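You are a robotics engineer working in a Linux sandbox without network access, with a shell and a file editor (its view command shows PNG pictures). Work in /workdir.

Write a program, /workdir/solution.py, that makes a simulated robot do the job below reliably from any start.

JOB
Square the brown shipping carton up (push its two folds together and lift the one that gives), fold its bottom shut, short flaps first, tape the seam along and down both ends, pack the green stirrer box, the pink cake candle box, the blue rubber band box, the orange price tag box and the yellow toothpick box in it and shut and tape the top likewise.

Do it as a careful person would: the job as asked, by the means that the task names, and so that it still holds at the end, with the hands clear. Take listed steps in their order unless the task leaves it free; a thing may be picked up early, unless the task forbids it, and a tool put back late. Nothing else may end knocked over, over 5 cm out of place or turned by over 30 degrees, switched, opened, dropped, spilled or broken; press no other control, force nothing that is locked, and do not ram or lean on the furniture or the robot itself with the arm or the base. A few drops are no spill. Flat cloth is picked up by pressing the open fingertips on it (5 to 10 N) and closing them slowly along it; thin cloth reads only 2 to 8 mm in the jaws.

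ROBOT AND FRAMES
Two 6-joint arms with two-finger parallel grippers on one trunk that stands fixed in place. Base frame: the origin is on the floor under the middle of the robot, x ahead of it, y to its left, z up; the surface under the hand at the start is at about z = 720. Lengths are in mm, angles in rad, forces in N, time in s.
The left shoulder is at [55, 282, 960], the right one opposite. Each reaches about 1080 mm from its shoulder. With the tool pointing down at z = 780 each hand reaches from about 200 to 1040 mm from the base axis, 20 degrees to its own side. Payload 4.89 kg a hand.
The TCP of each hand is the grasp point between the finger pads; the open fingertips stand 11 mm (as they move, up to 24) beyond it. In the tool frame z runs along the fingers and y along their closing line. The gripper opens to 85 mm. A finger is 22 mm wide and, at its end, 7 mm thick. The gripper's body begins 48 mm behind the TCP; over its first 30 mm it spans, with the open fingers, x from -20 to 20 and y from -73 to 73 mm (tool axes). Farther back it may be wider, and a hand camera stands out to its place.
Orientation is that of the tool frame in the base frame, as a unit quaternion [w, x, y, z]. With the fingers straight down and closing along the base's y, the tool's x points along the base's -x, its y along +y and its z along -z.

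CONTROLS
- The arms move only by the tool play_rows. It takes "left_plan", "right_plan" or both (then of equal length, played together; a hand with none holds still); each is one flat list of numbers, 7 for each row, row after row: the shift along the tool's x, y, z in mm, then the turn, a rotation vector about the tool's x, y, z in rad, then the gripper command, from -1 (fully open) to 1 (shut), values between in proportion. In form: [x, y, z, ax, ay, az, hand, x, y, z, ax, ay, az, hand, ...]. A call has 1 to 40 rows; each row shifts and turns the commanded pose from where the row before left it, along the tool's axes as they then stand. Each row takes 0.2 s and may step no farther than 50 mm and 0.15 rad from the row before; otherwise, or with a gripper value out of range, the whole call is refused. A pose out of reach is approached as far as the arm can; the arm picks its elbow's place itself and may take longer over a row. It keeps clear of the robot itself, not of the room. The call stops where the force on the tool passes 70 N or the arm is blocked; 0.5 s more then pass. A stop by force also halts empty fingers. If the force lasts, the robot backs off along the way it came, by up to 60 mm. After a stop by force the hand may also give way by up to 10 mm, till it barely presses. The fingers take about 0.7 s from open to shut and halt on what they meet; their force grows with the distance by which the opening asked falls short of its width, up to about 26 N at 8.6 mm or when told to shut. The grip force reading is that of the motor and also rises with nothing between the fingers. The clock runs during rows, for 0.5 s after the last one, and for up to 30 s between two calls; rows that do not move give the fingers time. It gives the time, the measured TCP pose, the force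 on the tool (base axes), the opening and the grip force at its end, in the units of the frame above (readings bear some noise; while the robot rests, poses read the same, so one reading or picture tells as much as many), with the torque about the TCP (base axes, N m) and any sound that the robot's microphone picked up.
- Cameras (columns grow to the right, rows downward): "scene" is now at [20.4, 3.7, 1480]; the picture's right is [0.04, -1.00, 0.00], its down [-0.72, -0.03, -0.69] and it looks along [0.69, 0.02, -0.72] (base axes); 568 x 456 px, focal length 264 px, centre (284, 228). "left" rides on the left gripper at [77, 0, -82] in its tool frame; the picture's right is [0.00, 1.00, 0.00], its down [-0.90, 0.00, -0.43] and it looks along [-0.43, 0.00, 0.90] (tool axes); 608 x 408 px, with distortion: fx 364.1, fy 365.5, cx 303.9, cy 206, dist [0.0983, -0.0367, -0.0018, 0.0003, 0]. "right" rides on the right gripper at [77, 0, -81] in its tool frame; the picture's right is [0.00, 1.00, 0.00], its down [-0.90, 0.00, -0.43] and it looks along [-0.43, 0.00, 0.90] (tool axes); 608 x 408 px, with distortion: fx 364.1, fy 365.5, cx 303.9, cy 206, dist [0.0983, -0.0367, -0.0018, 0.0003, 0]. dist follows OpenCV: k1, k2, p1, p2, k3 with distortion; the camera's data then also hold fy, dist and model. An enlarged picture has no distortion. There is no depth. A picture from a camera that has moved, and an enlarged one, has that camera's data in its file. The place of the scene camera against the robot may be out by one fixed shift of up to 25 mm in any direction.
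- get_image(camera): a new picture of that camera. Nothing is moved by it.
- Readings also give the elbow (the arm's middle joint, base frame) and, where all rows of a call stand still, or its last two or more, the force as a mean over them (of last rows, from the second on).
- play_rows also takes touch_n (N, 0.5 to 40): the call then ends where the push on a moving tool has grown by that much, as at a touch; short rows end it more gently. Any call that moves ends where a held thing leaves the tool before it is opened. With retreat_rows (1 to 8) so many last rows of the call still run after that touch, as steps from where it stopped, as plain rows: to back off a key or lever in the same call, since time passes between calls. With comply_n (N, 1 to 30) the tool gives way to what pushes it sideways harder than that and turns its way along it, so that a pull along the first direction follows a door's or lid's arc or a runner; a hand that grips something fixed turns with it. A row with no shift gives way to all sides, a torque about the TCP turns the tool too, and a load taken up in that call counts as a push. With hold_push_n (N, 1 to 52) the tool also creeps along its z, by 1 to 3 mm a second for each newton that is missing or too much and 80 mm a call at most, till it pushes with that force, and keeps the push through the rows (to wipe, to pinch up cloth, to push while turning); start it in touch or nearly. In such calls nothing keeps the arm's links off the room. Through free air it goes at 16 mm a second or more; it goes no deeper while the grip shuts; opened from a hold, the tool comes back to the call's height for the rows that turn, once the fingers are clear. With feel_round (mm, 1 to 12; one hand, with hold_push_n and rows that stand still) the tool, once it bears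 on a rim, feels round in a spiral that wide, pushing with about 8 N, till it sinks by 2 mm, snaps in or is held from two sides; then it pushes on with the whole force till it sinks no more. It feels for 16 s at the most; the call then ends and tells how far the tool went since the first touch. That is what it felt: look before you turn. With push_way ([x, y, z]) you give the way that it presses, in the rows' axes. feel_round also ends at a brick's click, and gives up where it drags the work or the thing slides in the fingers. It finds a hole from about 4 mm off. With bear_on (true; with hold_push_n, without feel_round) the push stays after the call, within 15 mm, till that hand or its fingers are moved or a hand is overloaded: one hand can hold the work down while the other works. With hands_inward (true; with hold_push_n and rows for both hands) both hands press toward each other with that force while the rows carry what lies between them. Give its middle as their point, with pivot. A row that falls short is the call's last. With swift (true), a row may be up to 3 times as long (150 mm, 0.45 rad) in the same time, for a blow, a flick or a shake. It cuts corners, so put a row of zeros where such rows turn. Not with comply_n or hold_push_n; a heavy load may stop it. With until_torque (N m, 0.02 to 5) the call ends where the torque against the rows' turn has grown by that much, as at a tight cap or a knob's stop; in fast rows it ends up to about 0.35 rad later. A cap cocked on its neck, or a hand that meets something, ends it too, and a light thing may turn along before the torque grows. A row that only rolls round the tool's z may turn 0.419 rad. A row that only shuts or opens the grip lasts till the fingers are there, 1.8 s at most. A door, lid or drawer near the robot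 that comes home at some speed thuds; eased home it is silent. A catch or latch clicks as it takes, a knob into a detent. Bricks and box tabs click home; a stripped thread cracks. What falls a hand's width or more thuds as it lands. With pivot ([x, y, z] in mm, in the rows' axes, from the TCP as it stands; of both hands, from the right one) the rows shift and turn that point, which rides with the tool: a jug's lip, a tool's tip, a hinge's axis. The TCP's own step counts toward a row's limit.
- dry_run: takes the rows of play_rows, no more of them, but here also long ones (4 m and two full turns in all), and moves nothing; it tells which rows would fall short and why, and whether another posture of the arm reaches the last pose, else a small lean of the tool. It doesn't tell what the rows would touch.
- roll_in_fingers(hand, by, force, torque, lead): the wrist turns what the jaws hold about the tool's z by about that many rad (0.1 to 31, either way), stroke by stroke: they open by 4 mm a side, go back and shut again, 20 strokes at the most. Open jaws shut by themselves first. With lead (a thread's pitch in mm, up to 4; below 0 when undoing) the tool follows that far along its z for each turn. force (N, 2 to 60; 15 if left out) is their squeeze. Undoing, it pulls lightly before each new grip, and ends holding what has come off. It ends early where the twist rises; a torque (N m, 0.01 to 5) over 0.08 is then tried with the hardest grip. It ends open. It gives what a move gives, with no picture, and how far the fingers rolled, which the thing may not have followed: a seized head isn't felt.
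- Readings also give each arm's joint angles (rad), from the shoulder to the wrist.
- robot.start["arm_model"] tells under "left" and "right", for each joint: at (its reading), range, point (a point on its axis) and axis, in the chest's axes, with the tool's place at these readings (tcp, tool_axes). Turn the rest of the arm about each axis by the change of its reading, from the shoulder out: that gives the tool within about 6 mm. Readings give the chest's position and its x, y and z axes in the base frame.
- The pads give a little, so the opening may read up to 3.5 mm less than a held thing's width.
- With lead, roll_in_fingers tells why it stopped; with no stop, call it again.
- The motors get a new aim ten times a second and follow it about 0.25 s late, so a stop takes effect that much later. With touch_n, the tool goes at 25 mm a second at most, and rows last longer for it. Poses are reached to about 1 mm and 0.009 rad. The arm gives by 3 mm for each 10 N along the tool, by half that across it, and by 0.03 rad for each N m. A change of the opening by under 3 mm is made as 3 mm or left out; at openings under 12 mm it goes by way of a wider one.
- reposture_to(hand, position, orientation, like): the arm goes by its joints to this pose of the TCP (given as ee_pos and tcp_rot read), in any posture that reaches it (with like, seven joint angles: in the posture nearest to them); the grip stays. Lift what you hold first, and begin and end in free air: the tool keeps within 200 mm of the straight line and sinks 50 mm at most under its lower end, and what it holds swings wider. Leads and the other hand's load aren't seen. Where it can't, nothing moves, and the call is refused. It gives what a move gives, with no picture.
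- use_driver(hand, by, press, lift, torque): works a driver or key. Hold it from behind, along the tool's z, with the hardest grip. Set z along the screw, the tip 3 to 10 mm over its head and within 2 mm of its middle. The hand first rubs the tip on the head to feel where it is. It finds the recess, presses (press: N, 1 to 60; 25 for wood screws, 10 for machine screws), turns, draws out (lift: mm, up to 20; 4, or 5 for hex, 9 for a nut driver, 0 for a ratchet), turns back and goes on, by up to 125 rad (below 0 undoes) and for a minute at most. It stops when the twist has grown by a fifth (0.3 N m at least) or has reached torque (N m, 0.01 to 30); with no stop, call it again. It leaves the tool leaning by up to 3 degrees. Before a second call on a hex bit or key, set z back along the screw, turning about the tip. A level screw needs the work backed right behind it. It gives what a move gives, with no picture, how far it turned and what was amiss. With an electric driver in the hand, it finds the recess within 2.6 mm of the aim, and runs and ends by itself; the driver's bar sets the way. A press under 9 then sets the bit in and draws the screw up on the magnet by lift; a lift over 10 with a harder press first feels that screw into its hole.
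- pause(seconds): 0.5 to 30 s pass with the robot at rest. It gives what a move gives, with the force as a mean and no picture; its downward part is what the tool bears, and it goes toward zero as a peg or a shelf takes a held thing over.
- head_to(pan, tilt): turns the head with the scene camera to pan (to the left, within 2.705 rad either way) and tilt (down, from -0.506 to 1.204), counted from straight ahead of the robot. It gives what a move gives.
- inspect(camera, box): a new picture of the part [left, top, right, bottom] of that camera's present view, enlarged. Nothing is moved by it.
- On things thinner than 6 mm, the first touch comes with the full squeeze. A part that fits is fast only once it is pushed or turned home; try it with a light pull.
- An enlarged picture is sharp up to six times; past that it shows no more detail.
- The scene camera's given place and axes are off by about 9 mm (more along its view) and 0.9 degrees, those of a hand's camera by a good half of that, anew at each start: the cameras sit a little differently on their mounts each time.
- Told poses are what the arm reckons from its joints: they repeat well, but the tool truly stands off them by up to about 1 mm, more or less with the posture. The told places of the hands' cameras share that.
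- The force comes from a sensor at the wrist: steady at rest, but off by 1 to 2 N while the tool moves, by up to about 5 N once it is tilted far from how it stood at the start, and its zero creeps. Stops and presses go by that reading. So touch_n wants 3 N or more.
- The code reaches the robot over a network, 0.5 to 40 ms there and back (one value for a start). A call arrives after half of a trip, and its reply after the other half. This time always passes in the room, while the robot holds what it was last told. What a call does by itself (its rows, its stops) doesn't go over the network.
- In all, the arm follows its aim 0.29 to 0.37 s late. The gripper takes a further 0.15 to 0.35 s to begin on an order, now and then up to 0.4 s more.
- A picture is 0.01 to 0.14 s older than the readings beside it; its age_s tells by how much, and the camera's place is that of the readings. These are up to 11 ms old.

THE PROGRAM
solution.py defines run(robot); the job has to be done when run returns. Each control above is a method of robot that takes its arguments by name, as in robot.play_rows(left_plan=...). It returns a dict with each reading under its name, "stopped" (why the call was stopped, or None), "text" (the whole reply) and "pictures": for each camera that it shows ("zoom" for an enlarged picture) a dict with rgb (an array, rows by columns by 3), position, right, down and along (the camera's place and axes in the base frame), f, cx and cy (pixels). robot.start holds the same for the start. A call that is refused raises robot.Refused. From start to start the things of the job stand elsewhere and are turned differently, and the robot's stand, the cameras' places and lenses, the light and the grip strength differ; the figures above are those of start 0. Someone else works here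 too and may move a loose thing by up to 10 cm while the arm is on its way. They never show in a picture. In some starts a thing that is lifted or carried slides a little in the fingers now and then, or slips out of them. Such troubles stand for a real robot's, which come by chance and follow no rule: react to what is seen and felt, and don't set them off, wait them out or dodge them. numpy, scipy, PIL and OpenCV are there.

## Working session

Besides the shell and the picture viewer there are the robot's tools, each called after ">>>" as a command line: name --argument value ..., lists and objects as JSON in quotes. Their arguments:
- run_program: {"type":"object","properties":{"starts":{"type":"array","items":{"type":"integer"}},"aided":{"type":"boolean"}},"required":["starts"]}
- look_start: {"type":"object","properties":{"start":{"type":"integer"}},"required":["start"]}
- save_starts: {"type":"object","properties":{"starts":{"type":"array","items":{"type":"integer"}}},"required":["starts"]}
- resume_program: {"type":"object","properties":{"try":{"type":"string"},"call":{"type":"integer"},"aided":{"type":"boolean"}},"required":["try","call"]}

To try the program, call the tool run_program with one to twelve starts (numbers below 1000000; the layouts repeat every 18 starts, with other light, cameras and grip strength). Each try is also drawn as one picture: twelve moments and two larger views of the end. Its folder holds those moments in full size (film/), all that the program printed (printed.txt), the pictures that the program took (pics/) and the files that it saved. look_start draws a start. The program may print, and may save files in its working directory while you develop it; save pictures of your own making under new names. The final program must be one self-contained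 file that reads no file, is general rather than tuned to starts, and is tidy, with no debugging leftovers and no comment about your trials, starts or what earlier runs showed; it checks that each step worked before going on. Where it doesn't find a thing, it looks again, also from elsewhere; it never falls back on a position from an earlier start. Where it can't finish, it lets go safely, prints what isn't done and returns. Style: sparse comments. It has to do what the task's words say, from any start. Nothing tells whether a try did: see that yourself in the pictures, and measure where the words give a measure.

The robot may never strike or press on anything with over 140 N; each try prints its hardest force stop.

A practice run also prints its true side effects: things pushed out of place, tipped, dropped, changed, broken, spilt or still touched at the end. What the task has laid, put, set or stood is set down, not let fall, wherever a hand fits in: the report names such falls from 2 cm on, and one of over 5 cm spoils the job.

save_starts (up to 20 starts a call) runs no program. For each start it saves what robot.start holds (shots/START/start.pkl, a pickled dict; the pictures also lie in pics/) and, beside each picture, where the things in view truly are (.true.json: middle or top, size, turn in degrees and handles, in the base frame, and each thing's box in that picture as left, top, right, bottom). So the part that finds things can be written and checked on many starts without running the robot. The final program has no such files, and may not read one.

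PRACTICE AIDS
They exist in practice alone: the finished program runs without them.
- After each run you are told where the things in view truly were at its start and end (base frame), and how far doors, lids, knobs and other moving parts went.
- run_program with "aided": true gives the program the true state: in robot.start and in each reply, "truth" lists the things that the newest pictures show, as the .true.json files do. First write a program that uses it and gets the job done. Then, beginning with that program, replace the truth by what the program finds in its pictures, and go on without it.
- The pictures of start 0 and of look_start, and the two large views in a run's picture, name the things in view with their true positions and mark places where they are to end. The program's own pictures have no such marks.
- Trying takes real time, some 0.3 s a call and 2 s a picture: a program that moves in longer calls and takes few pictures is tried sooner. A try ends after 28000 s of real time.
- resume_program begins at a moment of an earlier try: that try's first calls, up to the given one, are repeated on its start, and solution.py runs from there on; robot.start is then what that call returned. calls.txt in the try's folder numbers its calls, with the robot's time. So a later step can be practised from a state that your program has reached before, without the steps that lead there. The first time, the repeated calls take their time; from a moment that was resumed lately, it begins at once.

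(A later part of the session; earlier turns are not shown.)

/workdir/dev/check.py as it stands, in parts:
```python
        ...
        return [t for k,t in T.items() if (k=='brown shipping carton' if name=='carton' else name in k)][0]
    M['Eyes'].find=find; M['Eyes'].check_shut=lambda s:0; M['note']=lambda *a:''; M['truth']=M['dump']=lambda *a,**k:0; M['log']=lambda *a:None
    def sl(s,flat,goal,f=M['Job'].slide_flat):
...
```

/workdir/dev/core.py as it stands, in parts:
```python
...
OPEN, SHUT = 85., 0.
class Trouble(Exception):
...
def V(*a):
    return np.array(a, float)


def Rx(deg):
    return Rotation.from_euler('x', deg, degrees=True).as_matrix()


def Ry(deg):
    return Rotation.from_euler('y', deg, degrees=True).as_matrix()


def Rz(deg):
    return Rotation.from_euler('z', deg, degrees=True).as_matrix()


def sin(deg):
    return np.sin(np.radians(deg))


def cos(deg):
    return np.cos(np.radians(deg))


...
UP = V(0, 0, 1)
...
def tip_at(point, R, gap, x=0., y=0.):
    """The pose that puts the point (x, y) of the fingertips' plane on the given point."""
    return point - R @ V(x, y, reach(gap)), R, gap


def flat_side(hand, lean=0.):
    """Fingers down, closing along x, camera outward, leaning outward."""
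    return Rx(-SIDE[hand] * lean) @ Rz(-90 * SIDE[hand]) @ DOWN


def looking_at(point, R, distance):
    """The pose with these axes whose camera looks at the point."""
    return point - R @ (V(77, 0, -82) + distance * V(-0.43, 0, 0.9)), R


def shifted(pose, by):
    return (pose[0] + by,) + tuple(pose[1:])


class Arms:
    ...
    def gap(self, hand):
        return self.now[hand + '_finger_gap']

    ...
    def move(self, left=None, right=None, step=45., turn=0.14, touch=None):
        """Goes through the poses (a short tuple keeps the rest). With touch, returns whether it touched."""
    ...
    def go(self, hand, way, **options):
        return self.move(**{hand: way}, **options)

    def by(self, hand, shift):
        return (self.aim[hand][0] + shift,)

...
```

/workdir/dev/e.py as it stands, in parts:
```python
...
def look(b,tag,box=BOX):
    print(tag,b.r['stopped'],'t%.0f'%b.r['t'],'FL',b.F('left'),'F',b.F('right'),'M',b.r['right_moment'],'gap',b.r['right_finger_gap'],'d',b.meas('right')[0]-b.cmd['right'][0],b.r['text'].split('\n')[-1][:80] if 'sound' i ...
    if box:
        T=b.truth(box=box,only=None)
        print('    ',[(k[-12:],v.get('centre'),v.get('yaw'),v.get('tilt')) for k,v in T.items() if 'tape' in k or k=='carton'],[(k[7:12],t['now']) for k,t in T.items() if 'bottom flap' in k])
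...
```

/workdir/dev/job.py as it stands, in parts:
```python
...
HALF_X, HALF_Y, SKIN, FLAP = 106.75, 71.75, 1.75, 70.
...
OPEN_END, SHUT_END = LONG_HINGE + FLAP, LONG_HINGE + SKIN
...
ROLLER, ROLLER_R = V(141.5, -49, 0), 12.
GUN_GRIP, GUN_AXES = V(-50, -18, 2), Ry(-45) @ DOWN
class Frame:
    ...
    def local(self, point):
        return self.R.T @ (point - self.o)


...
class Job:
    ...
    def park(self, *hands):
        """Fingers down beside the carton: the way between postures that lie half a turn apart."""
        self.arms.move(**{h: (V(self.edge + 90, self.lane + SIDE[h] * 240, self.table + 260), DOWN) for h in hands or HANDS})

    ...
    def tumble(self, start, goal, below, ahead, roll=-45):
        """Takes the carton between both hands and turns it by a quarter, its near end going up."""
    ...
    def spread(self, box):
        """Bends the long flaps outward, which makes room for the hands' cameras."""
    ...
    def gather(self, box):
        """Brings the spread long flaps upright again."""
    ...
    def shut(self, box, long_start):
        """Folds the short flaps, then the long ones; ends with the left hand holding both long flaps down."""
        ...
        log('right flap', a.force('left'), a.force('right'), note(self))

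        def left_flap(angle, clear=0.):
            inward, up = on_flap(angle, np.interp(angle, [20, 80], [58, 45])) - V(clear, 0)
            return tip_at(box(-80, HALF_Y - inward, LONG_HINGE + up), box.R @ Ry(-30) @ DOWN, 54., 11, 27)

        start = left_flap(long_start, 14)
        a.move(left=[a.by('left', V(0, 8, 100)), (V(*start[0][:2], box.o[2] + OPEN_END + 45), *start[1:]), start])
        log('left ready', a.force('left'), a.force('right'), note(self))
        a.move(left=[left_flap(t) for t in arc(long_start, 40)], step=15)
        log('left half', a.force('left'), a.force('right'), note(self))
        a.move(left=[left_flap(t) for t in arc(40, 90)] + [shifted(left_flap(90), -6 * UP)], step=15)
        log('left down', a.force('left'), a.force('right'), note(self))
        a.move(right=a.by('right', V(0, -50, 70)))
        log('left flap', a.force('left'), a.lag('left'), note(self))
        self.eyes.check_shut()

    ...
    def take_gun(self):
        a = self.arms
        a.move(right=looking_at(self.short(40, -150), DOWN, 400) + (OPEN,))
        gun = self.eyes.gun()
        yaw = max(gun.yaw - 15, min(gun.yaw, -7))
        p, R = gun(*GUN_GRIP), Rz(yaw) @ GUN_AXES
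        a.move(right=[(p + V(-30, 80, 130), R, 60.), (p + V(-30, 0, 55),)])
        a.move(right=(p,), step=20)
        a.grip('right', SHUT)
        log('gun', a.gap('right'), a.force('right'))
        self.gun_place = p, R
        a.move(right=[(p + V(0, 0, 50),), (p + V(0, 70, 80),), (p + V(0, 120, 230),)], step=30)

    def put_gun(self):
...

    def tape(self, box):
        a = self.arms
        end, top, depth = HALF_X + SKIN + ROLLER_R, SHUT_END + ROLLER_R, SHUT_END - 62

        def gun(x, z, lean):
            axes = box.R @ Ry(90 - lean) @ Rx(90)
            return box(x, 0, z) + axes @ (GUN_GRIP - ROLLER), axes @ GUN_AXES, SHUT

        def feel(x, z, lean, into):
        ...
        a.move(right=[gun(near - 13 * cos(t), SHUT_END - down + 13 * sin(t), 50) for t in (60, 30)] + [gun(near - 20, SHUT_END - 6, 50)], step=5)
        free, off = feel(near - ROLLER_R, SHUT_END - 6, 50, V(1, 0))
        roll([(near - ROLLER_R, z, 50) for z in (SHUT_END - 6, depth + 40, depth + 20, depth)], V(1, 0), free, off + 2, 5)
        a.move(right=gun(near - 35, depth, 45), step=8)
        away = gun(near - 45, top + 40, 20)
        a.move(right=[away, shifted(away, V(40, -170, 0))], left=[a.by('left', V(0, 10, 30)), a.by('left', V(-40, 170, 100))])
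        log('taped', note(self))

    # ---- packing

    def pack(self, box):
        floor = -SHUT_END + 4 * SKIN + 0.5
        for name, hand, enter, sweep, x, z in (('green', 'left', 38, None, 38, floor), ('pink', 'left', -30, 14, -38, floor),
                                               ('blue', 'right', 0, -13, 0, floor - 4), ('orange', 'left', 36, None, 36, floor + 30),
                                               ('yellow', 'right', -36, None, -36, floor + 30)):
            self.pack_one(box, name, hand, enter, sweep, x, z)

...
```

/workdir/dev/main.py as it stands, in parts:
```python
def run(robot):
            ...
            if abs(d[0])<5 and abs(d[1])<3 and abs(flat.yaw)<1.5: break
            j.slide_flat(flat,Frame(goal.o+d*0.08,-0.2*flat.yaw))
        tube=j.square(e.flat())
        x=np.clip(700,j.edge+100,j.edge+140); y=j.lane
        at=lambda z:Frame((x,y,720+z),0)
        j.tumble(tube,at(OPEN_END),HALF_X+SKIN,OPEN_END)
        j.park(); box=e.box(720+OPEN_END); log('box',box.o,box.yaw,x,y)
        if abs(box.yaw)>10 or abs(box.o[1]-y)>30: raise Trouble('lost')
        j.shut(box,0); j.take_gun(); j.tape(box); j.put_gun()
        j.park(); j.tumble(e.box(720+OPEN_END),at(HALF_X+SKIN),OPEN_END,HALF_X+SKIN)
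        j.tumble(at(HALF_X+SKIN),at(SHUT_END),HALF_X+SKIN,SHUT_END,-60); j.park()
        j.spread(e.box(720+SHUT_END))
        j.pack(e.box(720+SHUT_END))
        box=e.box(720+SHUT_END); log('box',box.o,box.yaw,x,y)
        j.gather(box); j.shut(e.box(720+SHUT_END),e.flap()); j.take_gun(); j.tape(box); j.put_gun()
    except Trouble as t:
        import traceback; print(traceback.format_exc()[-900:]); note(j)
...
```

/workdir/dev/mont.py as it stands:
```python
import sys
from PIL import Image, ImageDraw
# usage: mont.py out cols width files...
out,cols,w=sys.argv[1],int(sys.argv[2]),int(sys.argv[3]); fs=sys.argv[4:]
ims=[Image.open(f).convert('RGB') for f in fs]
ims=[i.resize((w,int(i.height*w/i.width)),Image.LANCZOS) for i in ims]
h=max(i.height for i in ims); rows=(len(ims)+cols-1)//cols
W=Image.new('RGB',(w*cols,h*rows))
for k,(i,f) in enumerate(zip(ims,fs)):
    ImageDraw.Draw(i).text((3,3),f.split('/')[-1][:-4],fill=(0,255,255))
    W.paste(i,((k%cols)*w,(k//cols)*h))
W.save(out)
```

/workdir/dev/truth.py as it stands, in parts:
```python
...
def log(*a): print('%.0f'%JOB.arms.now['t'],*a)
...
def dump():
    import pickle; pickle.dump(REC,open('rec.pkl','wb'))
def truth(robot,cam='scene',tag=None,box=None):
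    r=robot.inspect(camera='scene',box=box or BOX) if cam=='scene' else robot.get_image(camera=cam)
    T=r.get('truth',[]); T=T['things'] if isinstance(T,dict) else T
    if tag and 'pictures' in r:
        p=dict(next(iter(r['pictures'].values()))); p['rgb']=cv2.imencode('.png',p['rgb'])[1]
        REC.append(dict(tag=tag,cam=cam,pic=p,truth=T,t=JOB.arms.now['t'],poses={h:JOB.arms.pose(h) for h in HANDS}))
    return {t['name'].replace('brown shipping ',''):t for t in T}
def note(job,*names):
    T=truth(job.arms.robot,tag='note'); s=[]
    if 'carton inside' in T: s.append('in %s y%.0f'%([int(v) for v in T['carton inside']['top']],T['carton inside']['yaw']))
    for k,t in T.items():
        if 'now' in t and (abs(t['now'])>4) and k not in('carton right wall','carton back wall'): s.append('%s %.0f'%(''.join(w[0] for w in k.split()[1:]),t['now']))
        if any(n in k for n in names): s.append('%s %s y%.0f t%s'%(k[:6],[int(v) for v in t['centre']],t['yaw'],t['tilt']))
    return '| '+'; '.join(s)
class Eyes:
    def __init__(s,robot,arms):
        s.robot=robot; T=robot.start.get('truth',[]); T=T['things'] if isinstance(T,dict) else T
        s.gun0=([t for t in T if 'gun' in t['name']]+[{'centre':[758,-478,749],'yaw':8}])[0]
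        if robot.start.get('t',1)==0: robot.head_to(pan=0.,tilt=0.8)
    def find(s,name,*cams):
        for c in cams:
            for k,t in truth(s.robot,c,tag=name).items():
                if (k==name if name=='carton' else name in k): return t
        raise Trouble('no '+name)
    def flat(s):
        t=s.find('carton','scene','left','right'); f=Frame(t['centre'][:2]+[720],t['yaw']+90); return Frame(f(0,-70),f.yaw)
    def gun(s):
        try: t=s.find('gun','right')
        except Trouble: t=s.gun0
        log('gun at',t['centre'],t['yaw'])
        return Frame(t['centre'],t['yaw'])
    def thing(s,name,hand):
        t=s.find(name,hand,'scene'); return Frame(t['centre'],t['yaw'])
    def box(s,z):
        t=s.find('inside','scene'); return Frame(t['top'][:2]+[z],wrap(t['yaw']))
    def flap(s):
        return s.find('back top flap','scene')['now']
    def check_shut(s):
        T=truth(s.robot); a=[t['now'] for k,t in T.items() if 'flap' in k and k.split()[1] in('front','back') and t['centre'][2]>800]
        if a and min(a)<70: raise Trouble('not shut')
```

View /tmp/m.png

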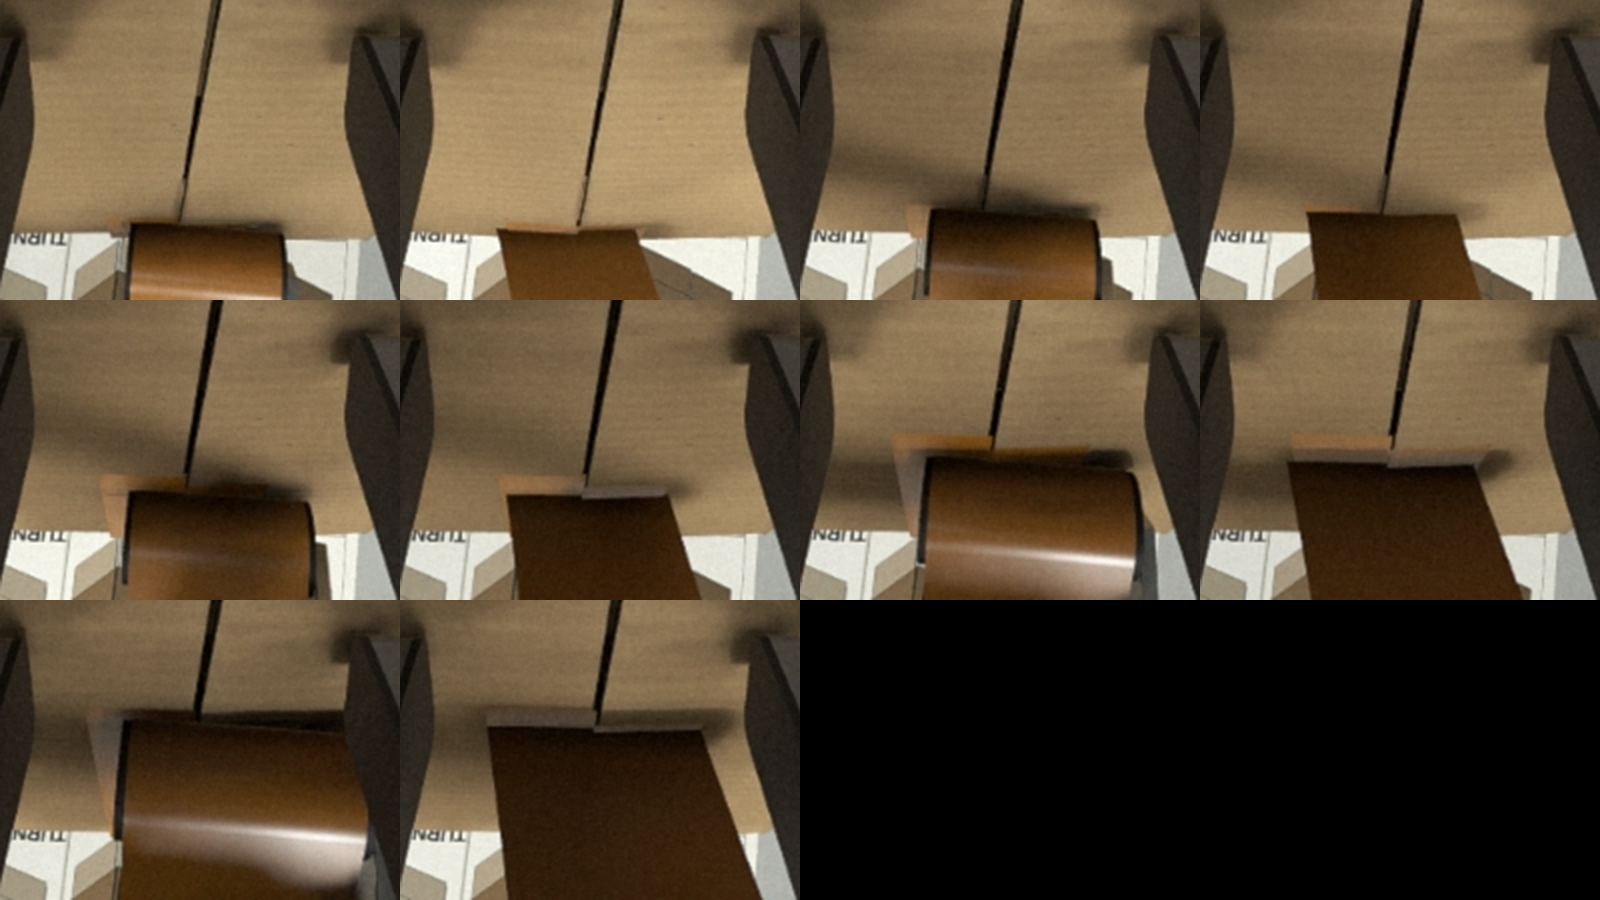

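View /tmp/m2.png

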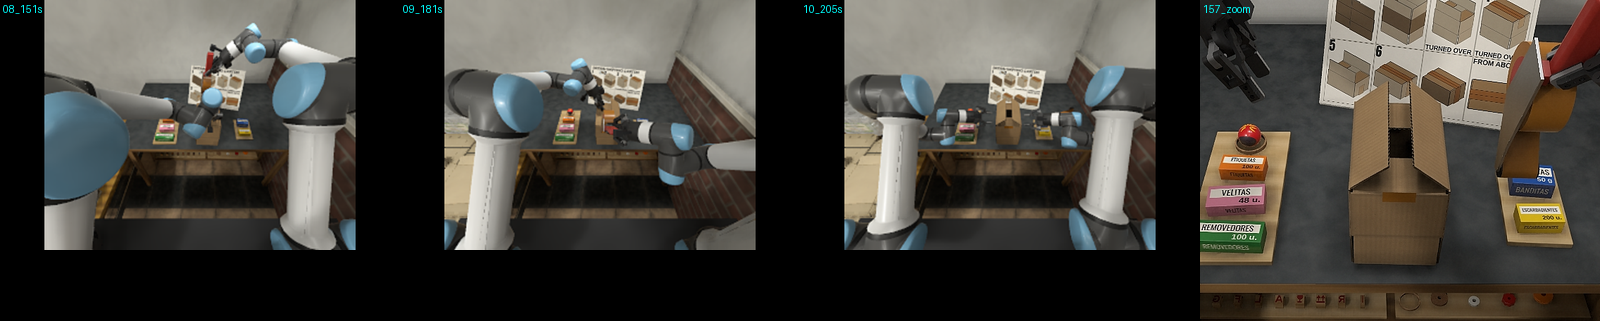

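```bash
cd /workdir && python3 - <<'E'
from PIL import Image
a=Image.open('runs/019_start0/film/09_181s.png'); print(a.size)
s=a.size[0]/568
a.crop([int(v*s) for v in (250,140,350,270)]).resize((500,650),Image.LANCZOS).save('/tmp/a.png')
a=Image.open('runs/019_start0/film/08_151s.png')
a.crop([int(v*s) for v in (250,110,350,240)]).resize((500,650),Image.LANCZOS).save('/tmp/b.png')
E
python3 dev/mont.py /tmp/m.png 4 400 /tmp/b.png /tmp/a.png runs/014_start0/pics/{102,103}_zoom.png runs/015_start0/pics/{106,113,133}_left.png runs/015_start0/pics/{112,118,124,128,131}_zoom.png
```

```text
(640, 400)
```

View /tmp/m.png

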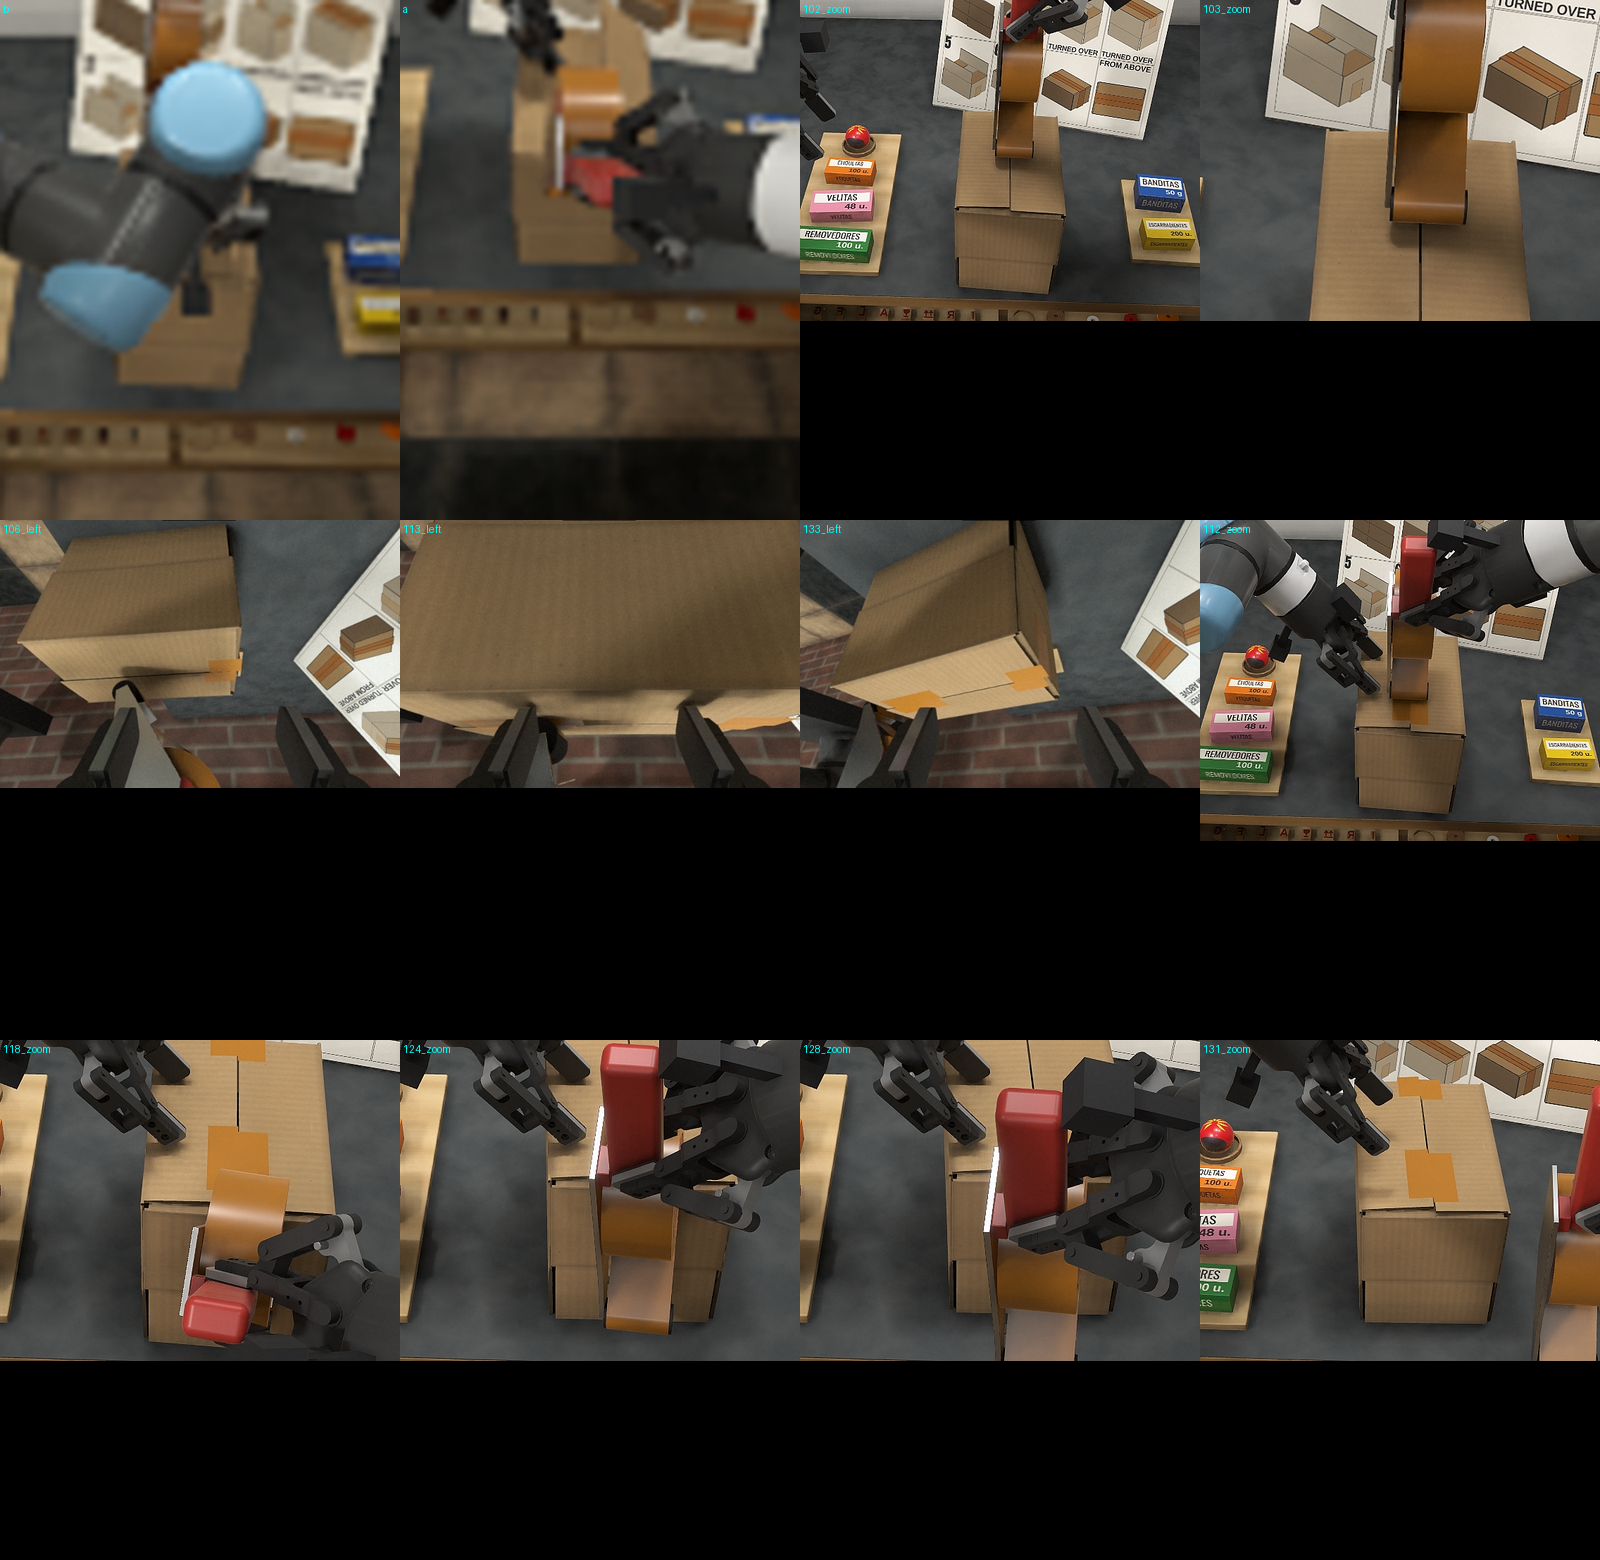

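```bash
cd /workdir
python3 - <<'E'
s=open('dev/job.py').read()
i=s.index("    def tape(self, box):"); j=s.index("    # ---- packing")
new='''    def bear(self, hand, free, force):
        """Presses down with this force."""
        a = self.arms
        for _ in range(6):
            missing = force - (a.force(hand) - free)[2]
            if abs(missing) < 2:
                return
            a.go(hand, a.by(hand, -np.clip(missing / 2.4, -4, 4) * UP), step=4)

    def tape(self, box):
        a = self.arms
        end, top, depth = HALF_X + SKIN + ROLLER_R, SHUT_END + ROLLER_R, SHUT_END - 68
        sag = 2.

        def gun(x, z, lean):
            axes = box.R @ Ry(90 - lean) @ Rx(90)
            return box(x, 0, z) + axes @ (GUN_GRIP - ROLLER), axes @ Ry(-sag) @ GUN_AXES, SHUT

        def feel(x, z, lean, into):
            """Touches a face with the roller; returns the free force and how far inward the face lay."""
            point = V(x, z)
            a.move(right=gun(*point - 12 * into, lean), step=20)
            free = a.force('right')
            if not a.move(right=gun(*point + 14 * into, lean), step=3, touch=3):
                raise Trouble('the roller met no carton')
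            moved = box.R.T @ (a.aim['right'][0] - gun(x, z, lean)[0])
            return free, moved[[0, 2]] @ into

        def roll(stations, into, free, off):
            for x, z, lean, force in stations:
                a.move(right=gun(*V(x, z) + off * into, lean), step=7)
                push = -(box.R.T @ (a.force('right') - free))[[0, 2]] @ into
                log('  roll %.0f %.0f off %.1f push %.1f gap %.1f' % (x, z, off, push, a.gap('right')), a.force('left'))
                off += np.clip((force - push) / (2.6 if into[1] else 1.5), -3, 3)
            return off

        over = gun(20, top + 25, 5)
        a.move(right=[shifted(over, V(0, -150, 40)), over])
        sag += np.degrees(self.eyes.roller(box, gun(20, top + 25, 5)) / 191.5)
        log('sag', sag)
        a.move(right=[gun(end + 14, top + 25, 5), gun(end + 14, depth, 5)])
        free, far = feel(end, depth, 5, V(-1, 0))
        far = roll([(end, z, 5, 5) for z in (depth, depth + 4, depth + 24, depth + 44, SHUT_END - 1)], V(-1, 0), free, far + 2.5)
        corner = end - ROLLER_R - far + 3
        a.move(right=[gun(corner + 9 * cos(t), SHUT_END + 9 * sin(t), 5) for t in (22, 45, 68, 90)], step=4)
        down = roll([(corner - x, top, 8, 9) for x in (2, 8, 35, 70, 105, 135)], V(0, -1), free, 3)
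        look(self, 'left')
        a.move(left=[a.by('left', V(-15, 0, 40)), (box(-60, 170, SHUT_END + 90), box.R @ flat_side('left', 25))])
        down = roll([(corner - x, top, t, f) for x, t, f in ((160, 20, 8), (185, 35, 7), (205, 50, 6.5), (215, 50, 6.5))], V(0, -1), free, down)
        hold = lambda z: tip_at(box(35, 40, SHUT_END + z), box.R @ flat_side('left', 25), 54., 11)
        a.move(left=[hold(50), hold(10)])
        unloaded = a.force('left')
        a.move(left=hold(-3), step=4)
        self.bear('left', unloaded, 16)
        near = corner - 2 * (HALF_X + SKIN)
        level = top - down + 2.5 - ROLLER_R
        a.move(right=[gun(near - 9.5 * cos(t), level + 9.5 * sin(t), 50) for t in (90, 68, 45, 22, 0)], step=4)
        off = roll([(near - ROLLER_R, z, 50, 5.5) for z in (SHUT_END - 3, SHUT_END - 8, depth + 44, depth + 22, depth)], V(1, 0), free, 2.5)
        for d in (15, 35, 55, 75, 95):
            a.move(right=gun(near - ROLLER_R - d * 0.6, depth + d * 0.8, 45), step=8)
            log('  away', d, a.force('right') - free, a.force('left'), a.now['text'].split('\\n')[-1][:60] if 'sound' in a.now['text'] else '')
            look(self, 'scene')
        away = gun(near - 60, top + 40, 20)
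        a.move(right=[away, shifted(away, V(40, -170, 0))])
        a.move(left=[a.by('left', V(0, 10, 30)), a.by('left', V(-40, 170, 100))])
        log('taped', note(self))
        a.move(left=looking_at(box(100, 0, 30), box.R @ Rz(-25) @ flat_side('left', 10), 220))
        look(self, 'left')
        a.move(left=(box(-20, 250, SHUT_END + 130), flat_side('left')))

'''
s=s[:i]+new+s[j:]
s=s.replace('''        log('left ready', a.force('left'), a.force('right'), note(self))
''','''        free = a.force('left')
''')
s=s.replace('''        log('left down', a.force('left'), a.force('right'), note(self))
        a.move(right=a.by('right', V(0, -50, 70)))
''','''        a.move(right=a.by('right', V(0, -50, 70)))
        self.bear('left', free, 17)
''')
s=s.replace('''        a.move(right=[(p + V(0, 0, 50),), (p + V(0, 70, 80),), (p + V(0, 120, 230),)], step=30)
''','''        upright = Ry(85) @ Rx(90) @ GUN_AXES
        a.move(right=[(p + V(0, 0, 50),), (p + V(0, 70, 90),), (V(p[0], self.lane - 170, self.table + 420), upright)])
''')
open('dev/job.py','w').write(s)
t=open('dev/truth.py').read()
t=t.replace("class Eyes:","def look(job,cam): truth(job.arms.robot,cam,tag='look',box=[255,170,345,290])\nclass Eyes:")
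t=t.replace("    def flap(s):","""    def roller(s,box,pose):
        t=s.find('gun','left'); log('gun seen',t['centre'],t['tilt']); tilt=t['tilt']-90
        return box.local(V(*t['centre']))[1]+141.5*sin(tilt)
    def flap(s):""")
open('dev/truth.py','w').write(t)
m=open('dev/main.py').read()
m=m.replace("j.shut(box,0); j.take_gun(); j.tape(box); j.put_gun()","j.shut(box,0); j.take_gun(); j.tape(e.box(720+OPEN_END)); j.put_gun()")
m=m.replace("j.take_gun(); j.tape(box); j.put_gun()","j.take_gun(); j.tape(e.box(720+SHUT_END)); j.put_gun()")
open('dev/main.py','w').write(m)
c=open('dev/check.py').read()
c=c.replace("M['Eyes'].find=find;","M['Eyes'].find=find; M['Eyes'].roller=lambda *a:0; M['look']=lambda *a:0;")
open('dev/check.py','w').write(c)
E
cat > dev/x1.py <<'E'


def run(robot):
    global JOB
    JOB=j=Job(robot); a=j.arms; e=j.eyes
    a.aim['right']=a.aim['right'][:2]+(SHUT,); a.aim['left']=(a.aim['left'][0]-3*UP,a.aim['left'][1],54.)
    j.long=Frame((750,222,730),0); j.short=Frame((713,-304,726),0); j.edge=551; j.lane=-51
    gun=Frame((758,-478,749),8); j.gun_place=gun(*GUN_GRIP),Rz(-7)@GUN_AXES
    x,y=691,-51; at=lambda z:Frame((x,y,720+z),0)
    try:
        j.bear('left',V(-.7,1.4,-.5),17); log('bear',a.force('left'),note(j))
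        j.tape(e.box(720+OPEN_END)); j.put_gun()
        j.park(); j.tumble(e.box(720+OPEN_END),at(HALF_X+SKIN),OPEN_END,HALF_X+SKIN)
        j.tumble(at(HALF_X+SKIN),at(SHUT_END),HALF_X+SKIN,SHUT_END,-60); j.park()
        box=e.box(720+SHUT_END)
        if abs(box.yaw)>10: raise Trouble('lost')
        j.spread(box)
        j.pack(e.box(720+SHUT_END))
        box=e.box(720+SHUT_END); log('box',box.o,box.yaw,x,y)
        j.gather(box); j.shut(e.box(720+SHUT_END),e.flap()); j.take_gun(); j.tape(e.box(720+SHUT_END)); j.put_gun()
    except Trouble as t:
        import traceback; print(traceback.format_exc()[-600:]); note(j)
    dump(); print('\n'*5+' '*3000)
E
python3 dev/check.py 0 1 4; cat dev/core.py dev/job.py dev/truth.py dev/x1.py > solution.py
```

```text
== 0 edge 551 t 431: square:265 close b 137; shut:403 close b 121
== 1 edge 648 t 435: square:265 close b 137; shut:403 close b 121; tape:514 reach l -59.7; tape:514 fast l -0.583; tumble:305 low l 798; pack_one:543 stretch l -0.000248; pack_one:543 reach l -50.2; tape:516 stretch l 0.202
== 4 edge 635 t 433: square:265 close b 137; shut:403 close b 121; tape:514 reach l -54.5; tape:514 fast l -0.769; tape:495 stretch l -1.69; park:213 stretch l -1.4; tumble:304 stretch l -1.69; tumble:304 limit q2 l -0.659; tumble:305 low l 798; park:213 limit q2 l -0.174; spread:334 stretch l -1.32; spread:334 limit q2 l -0.0944; pack_one:538 stretch l -1.48; pack_one:538 limit q2 l -0.239; gather:351 stretch l -1.23; gather:351 limit q2 l 0.0191; shut:374 stretch l -1.99; shut:374 limit q2 l -0.369; bear:455 stre
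```

>>> resume_program --try "019_start0" --call 101 --aided true

```text
start 0: the program ran to its end; ended at 197 s after 50 calls; force stops 0; side effects: tape gun is still touched; picture: runs/021_start0/film.png
truly, at the start (base frame, mm): brown shipping carton middle [739.0, 10.0, 722.0], turned -96.0 degrees; green stirrer box middle [625.0, 222.0, 747.0], turned -92.0 degrees; brown shipping carton inside top [695.0, 14.0, 793.0], turned -96.0 degrees; pink cake candle box middle [710.0, 222.0, 745.0], turned -86.0 degrees; blue rubber band box middle [755.0, -306.0, 749.0], turned -96.0 degrees; orange price tag box middle [792.0, 222.0, 746.0], turned -93.0 degrees; yellow toothpick box middle [665.0, -302.0, 747.0], turned -90.0 degrees; long goods board middle [750.0, 222.0, 730.0], turned -90.0 degrees; short goods board middle [713.0, -304.0, 726.0], turned -93.0 degrees; brown shipping carton right bottom flap middle [640.0, -156.0, 724.0], turned to -0.0 degrees (shut 90.0, open 0.0); brown shipping carton back wall middle [726.0, -129.0, 731.0], turned to 178.0 degrees (shut 90.0, open 0.0); brown shipping carton back bottom flap middle [640.0, -121.0, 731.0], turned to 0.0 degrees (shut 90.0, open 0.0); rubber ball middle [875.0, 222.0, 754.0], turned -90.0 degrees; brown shipping carton back top flap middle [812.0, -138.0, 731.0], turned to 0.0 degrees (shut 90.0, open 0.0); brown shipping carton left bottom flap middle [661.0, 53.0, 728.0], turned to 0.0 degrees (shut 90.0, open 0.0); brown shipping carton left wall middle [743.0, 45.0, 728.0], turned to 2.0 degrees (shut 90.0, open 0.0)
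truly, at the end (base frame, mm): brown shipping carton middle [695.0, 21.0, 841.0], turned 179.0 degrees; green stirrer box middle [625.0, 222.0, 747.0], turned -92.0 degrees; brown shipping carton inside top [693.0, -50.0, 886.0], turned 179.0 degrees; pink cake candle box middle [710.0, 222.0, 745.0], turned -86.0 degrees; blue rubber band box middle [756.0, -306.0, 749.0], turned -96.0 degrees; orange price tag box middle [792.0, 222.0, 746.0], turned -93.0 degrees; yellow toothpick box middle [666.0, -302.0, 747.0], turned -90.0 degrees; brown shipping carton front bottom flap middle [694.0, -14.0, 892.0], turned to 89.9 degrees (shut 90.0, open 0.0); red tape gun middle [452.0, -43.0, 1023.0], turned -3.0 degrees; brown shipping carton back bottom flap middle [690.0, -87.0, 892.0], turned to 89.8 degrees (shut 90.0, open 0.0); brown shipping carton left wall middle [799.0, -53.0, 841.0], turned to 88.8 degrees (shut 90.0, open 0.0); brown shipping carton right bottom flap middle [621.0, -50.0, 888.0], turned to 89.7 degrees (shut 90.0, open 0.0); brown shipping carton back wall middle [689.0, -122.0, 841.0], turned to 91.2 degrees (shut 90.0, open 0.0); brown shipping carton right wall middle [585.0, -48.0, 841.0], turned to 88.8 degrees (shut 90.0, open 0.0); brown shipping carton front top flap middle [695.0, 20.0, 755.0], turned to 1.5 degrees (shut 90.0, open 0.0); brown shipping carton back top flap middle [689.0, -122.0, 755.0], turned to 0.2 degrees (shut 90.0, open 0.0)
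truly, parts that move: brown shipping carton right bottom flap turns from 90 (shut) to 0 (open) degrees: -0 at the start, -0 to 89.7 on the way, 89.7 at the end; brown shipping carton back wall turns from 90 (shut) to 0 (open) degrees: 178 at the start, 91 to 178 on the way, 91.2 at the end; brown shipping carton back bottom flap turns from 90 (shut) to 0 (open) degrees: 0 at the start, 0 to 90.1 on the way, 89.8 at the end; brown shipping carton back top flap turns from 90 (shut) to 0 (open) degrees: 0 at the start, 0 to 2.7 on the way, 0.2 at the end; brown shipping carton left bottom flap turns from 90 (shut) to 0 (open) degrees: 0 at the start, 0 to 89.7 on the way, 89.7 at the end; brown shipping carton left wall turns from 90 (shut) to 0 (open) degrees: 2 at the start, 2 to 88.8 on the way, 88.8 at the end; brown shipping carton right wall turns from 90 (shut) to 0 (open) degrees: 87.2 at the start, 87.2 to 89 on the way, 88.8 at the end; brown shipping carton front bottom flap turns from 90 (shut) to 0 (open) degrees: 86.4 at the start, 86.4 to 90.1 on the way, 89.9 at the end
```

```bash
cd /workdir && cat > dev/l.sh <<'E'
#!/bin/bash
# l.sh [dir] [tail]: print a try's log
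cd /workdir; d=${1:-$(ls -d runs/* | tail -1)}; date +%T; echo $d; grep -v '^ *$' $d/printed.txt | cut -c1-${CW:-190} | tail -${2:-70}; ls $d/pics | grep png | grep -v ^000 | tr '\n' ' ' | tail -c 600
E
chmod +x dev/l.sh; dev/l.sh; tail -3 runs/021_start0/calls.txt | cut -c1-300
```

```text
18:19:49
runs/021_start0
138 bear [-0.4  2.6 15.6] | in [695, -54, 886] y178; rbf 90; bbf 90; fbf 90; lbf 90
143 gun seen [751.0, -54.0, 1074.0] 92
143 sag 4.062244328805994
150   roll 120 -15 off 6.9 push 4.3 gap 22.0 [-3.7  2.6  6.8]
151   roll 120 -11 off 7.3 push 4.6 gap 22.0 [-3.6  2.6  6.7]
152   roll 120 9 off 7.6 push 4.0 gap 22.0 [-4.   2.5  7.1]
153   roll 120 29 off 8.2 push 4.5 gap 22.0 [-4.3  2.5  7. ]
155   roll 120 52 off 8.6 push 2.8 gap 22.0 [-4.   2.5  7.1]
157   roll 99 65 off 3.0 push 4.0 gap 22.0 [-2.6  2.5  5.6]
158   roll 93 65 off 4.9 push 6.1 gap 22.0 [-3.1  2.8  5.4]
160   roll 66 65 off 6.0 push 10.7 gap 22.0 [-1.4  1.7  2.4]
161   roll 31 65 off 5.4 push 9.3 gap 22.0 [-1.8  1.7  2.8]
163   roll -4 65 off 5.3 push 7.5 gap 22.0 [-1.9  1.9  2.5]
165   roll -34 65 off 5.8 push 9.2 gap 22.0 [-1.7  1.8  2.3]
171   roll -59 65 off 5.8 push 7.6 gap 22.0 [-0.3 -0.5 -0.7]
174   roll -84 65 off 5.9 push 5.8 gap 22.0 [-0.2 -0.4 -0.8]
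176   roll -104 65 off 6.4 push 5.5 gap 22.0 [-0.3 -0.4 -0.6]
177   roll -114 65 off 6.8 push 6.1 gap 22.0 [-0.1 -0.5 -0.7]
186   roll -128 50 off 2.5 push 0.6 gap 22.0 [-2.6 -0.1 14.7]
187   roll -128 45 off 5.5 push 1.1 gap 22.0 [-3.   0.2 15.1]
188   roll -128 29 off 8.4 push 0.4 gap 22.0 [-2.9 -0.3 15. ]
189   roll -128 7 off 11.4 push 1.9 gap 22.0 [-2.7 -0.2 14.9]
191   roll -128 -15 off 13.8 push 4.4 gap 22.0 [-2.4 -0.1 14.5]
192   away 15 [-0.7 -1.6 -0.8] [-2.4  0.1 14.4] 
194   away 35 [-0.9 -1.7 -0.9] [-2.   0.  14.3] 
195   away 55 [-0.6 -2.1 -0.9] [-2.1  0.3 14.4] 
196   away 75 [-1.  -1.9 -0.6] [-2.6 -0.1 14.9] 
Traceback (most recent call last):
  File "solution.py", line 616, in run
    j.tape(e.box(720+OPEN_END)); j.put_gun()
    ~~~~~~^^^^^^^^^^^^^^^^^^^^^
  File "solution.py", line 507, in tape
    a.move(right=gun(near - ROLLER_R - d * 0.6, depth + d * 0.8, 45), step=8)
    ~~~~~~^^^^^^^^^^^^^^^^^^^^^^^^^^^^^^^^^^^^^^^^^^^^^^^^^^^^^^^^^^^^^^^^^^^
  File "solution.py", line 147, in move
    raise Trouble(why)
<run_path>.Trouble: stopped in row 3 (right hand): the arm was blocked (forearm on something outside); the commanded pose is now the measured one
126_zoom.png 127_zoom.png 130_left.png 148_left.png 170_zoom.png 172_zoom.png 174_zoom.png 176_zoom.png 178_zoom.png 149 196.1 s inspect
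150 197.2 s play_rows
151 197.3 s inspect
```

```bash
cd /workdir && python3 dev/mont.py /tmp/m.png 4 400 runs/021_start0/pics/{130,148}_left.png runs/021_start0/pics/{170,172,174,176,178}_zoom.png runs/021_start0/film/11*.png
```

```text
(no output)
```

View /tmp/m.png

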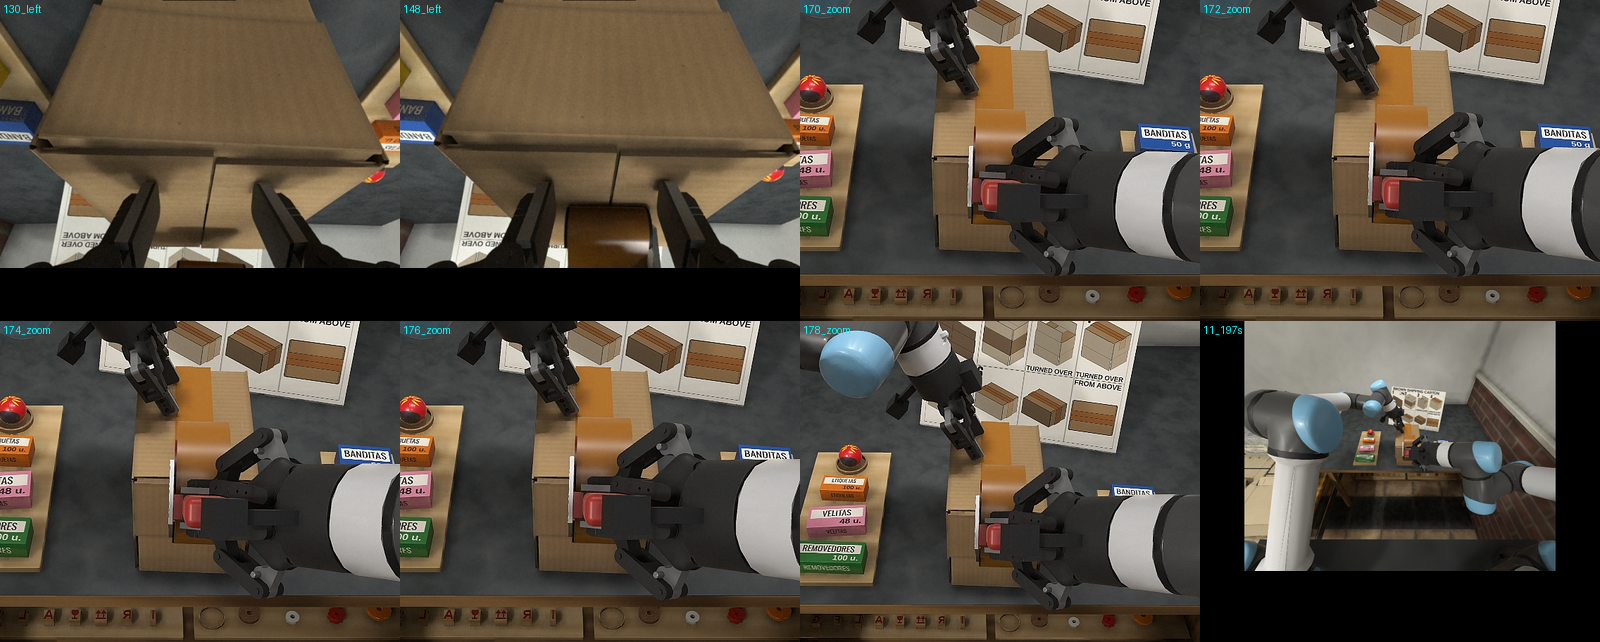

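```bash
cd /workdir && cat dev/kin.py dev/base.py | head -60; python3 - <<'E'
from PIL import Image
a=Image.open('runs/021_start0/film.png'); print(a.size); a.crop((0,600,1280,1000)).save('/tmp/m.png')
E
```

```text
class Arm:
    def __init__(s,model,chest):
        k=[0,1,3,4,5,6]
        s.q0=np.array(model['at'])[k]; s.lim=np.array(model['range'])[k]
        s.pt=np.array(model['point'])[k]+chest; s.ax=np.array(model['axis'])[k]
        s.ax/=np.linalg.norm(s.ax,axis=1)[:,None]
        s.tcp=np.array(model['tcp'])+chest; s.R0=Rot.from_matrix(np.array(model['tool_axes']).T).as_matrix()
    def fk(s,q):
        R=np.eye(3); t=np.zeros(3); pts=[]; axs=[]
        for p,a,d in zip(s.pt,s.ax,q-s.q0):
            pts.append(R@p+t); axs.append(R@a)
            M=cv2.Rodrigues(a*d)[0]; t=t+R@(p-M@p); R=R@M
        return R@s.tcp+t,R@s.R0,np.array(pts),np.array(axs)
    def ik(s,q,p,R,n=30):
        q=np.array(q,float)
        for _ in range(n):
            p1,R1,pts,axs=s.fk(q)
            e=np.r_[p-p1,300*Rot.from_matrix(R@R1.T).as_rotvec()]
            if np.linalg.norm(e)<0.05: break
            J=np.vstack([np.cross(axs,p1-pts).T,300*axs.T])
            d=np.linalg.solve(J.T@J+25*np.eye(6),J.T@e)
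            q+=d/max(1,np.abs(d).max()/0.4)
        return q,np.linalg.norm(e)
    def follow(s,q,poses,show=True):
        p,R=s.fk(q)[:2]; out=[]
        for P in poses:
            P=(np.array(P[0],float),P[1]); w=Rot.from_matrix(R.T@P[1]).as_rotvec(); n=int(max(np.linalg.norm(P[0]-p)/30,np.linalg.norm(w)/0.1))+1
            worst=0; mar=9; step=0
            for i in range(1,n+1):
                q1,e=s.ik(q,p+(P[0]-p)*i/n,R@Rot.from_rotvec(w*i/n).as_matrix()); step=max(step,np.abs(q1-q).max()); q=q1
                worst=max(worst,e); mar=min(mar,(q-s.lim[:,0]).min(),(s.lim[:,1]-q).min())
            p,R=P[:2]; out.append((q,worst,mar,step))
            if show:
                pts=s.fk(q)[2]
                print('  q',np.round(q,2).tolist(),'err %.1f margin %.2f step %.2f'%(worst,mar,step),'w1',pts[3].astype(int),'w2',pts[4].astype(int))
        return q if show else out
import numpy as np, time, json
import cv2
from scipy.spatial.transform import Rotation as Rot
np.set_printoptions(precision=1, suppress=True, linewidth=200)
def q2R(q): return Rot.from_quat([q[1],q[2],q[3],q[0]]).as_matrix()
DOWN=np.diag([-1.,1,-1])
def Rz(a): return Rot.from_euler('z',a,degrees=True).as_matrix()
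def Ry(a): return Rot.from_euler('y',a,degrees=True).as_matrix()
def Rx(a): return Rot.from_euler('x',a,degrees=True).as_matrix()
def V(*a): return np.array(a,float)
HANDS=('left','right')
class Bot:
    def __init__(s,robot):
        s.robot=robot; s.r=robot.start; s.n=0
        if 'left_ee_pos' not in s.r: s.r=robot.pause(seconds=0.5)
        s.g={h:float(np.clip(1-2*s.r[h+'_finger_gap']/85,-1,1)) for h in HANDS}
        s.cmd={h:s.meas(h) for h in HANDS}
    def meas(s,h): return np.array(s.r[h+'_ee_pos']),q2R(s.r[h+'_tcp_rot'])
    def F(s,h): return np.array(s.r[h+'_contact_force'])
    def show(s,tag=''):
        print(tag,'t=%.1f'%s.r['t'],'stop',s.r['stopped'],' | '.join('%s p%s F%s gap %.1f'%(h[0],s.meas(h)[0],s.F(h),s.r[h+'_finger_gap']) for h in HANDS))
    def play(s,paths,**kw):
        n=max(len(p) for p in paths.values())
        for a in range(0,n,40):
(1280, 1000)
```

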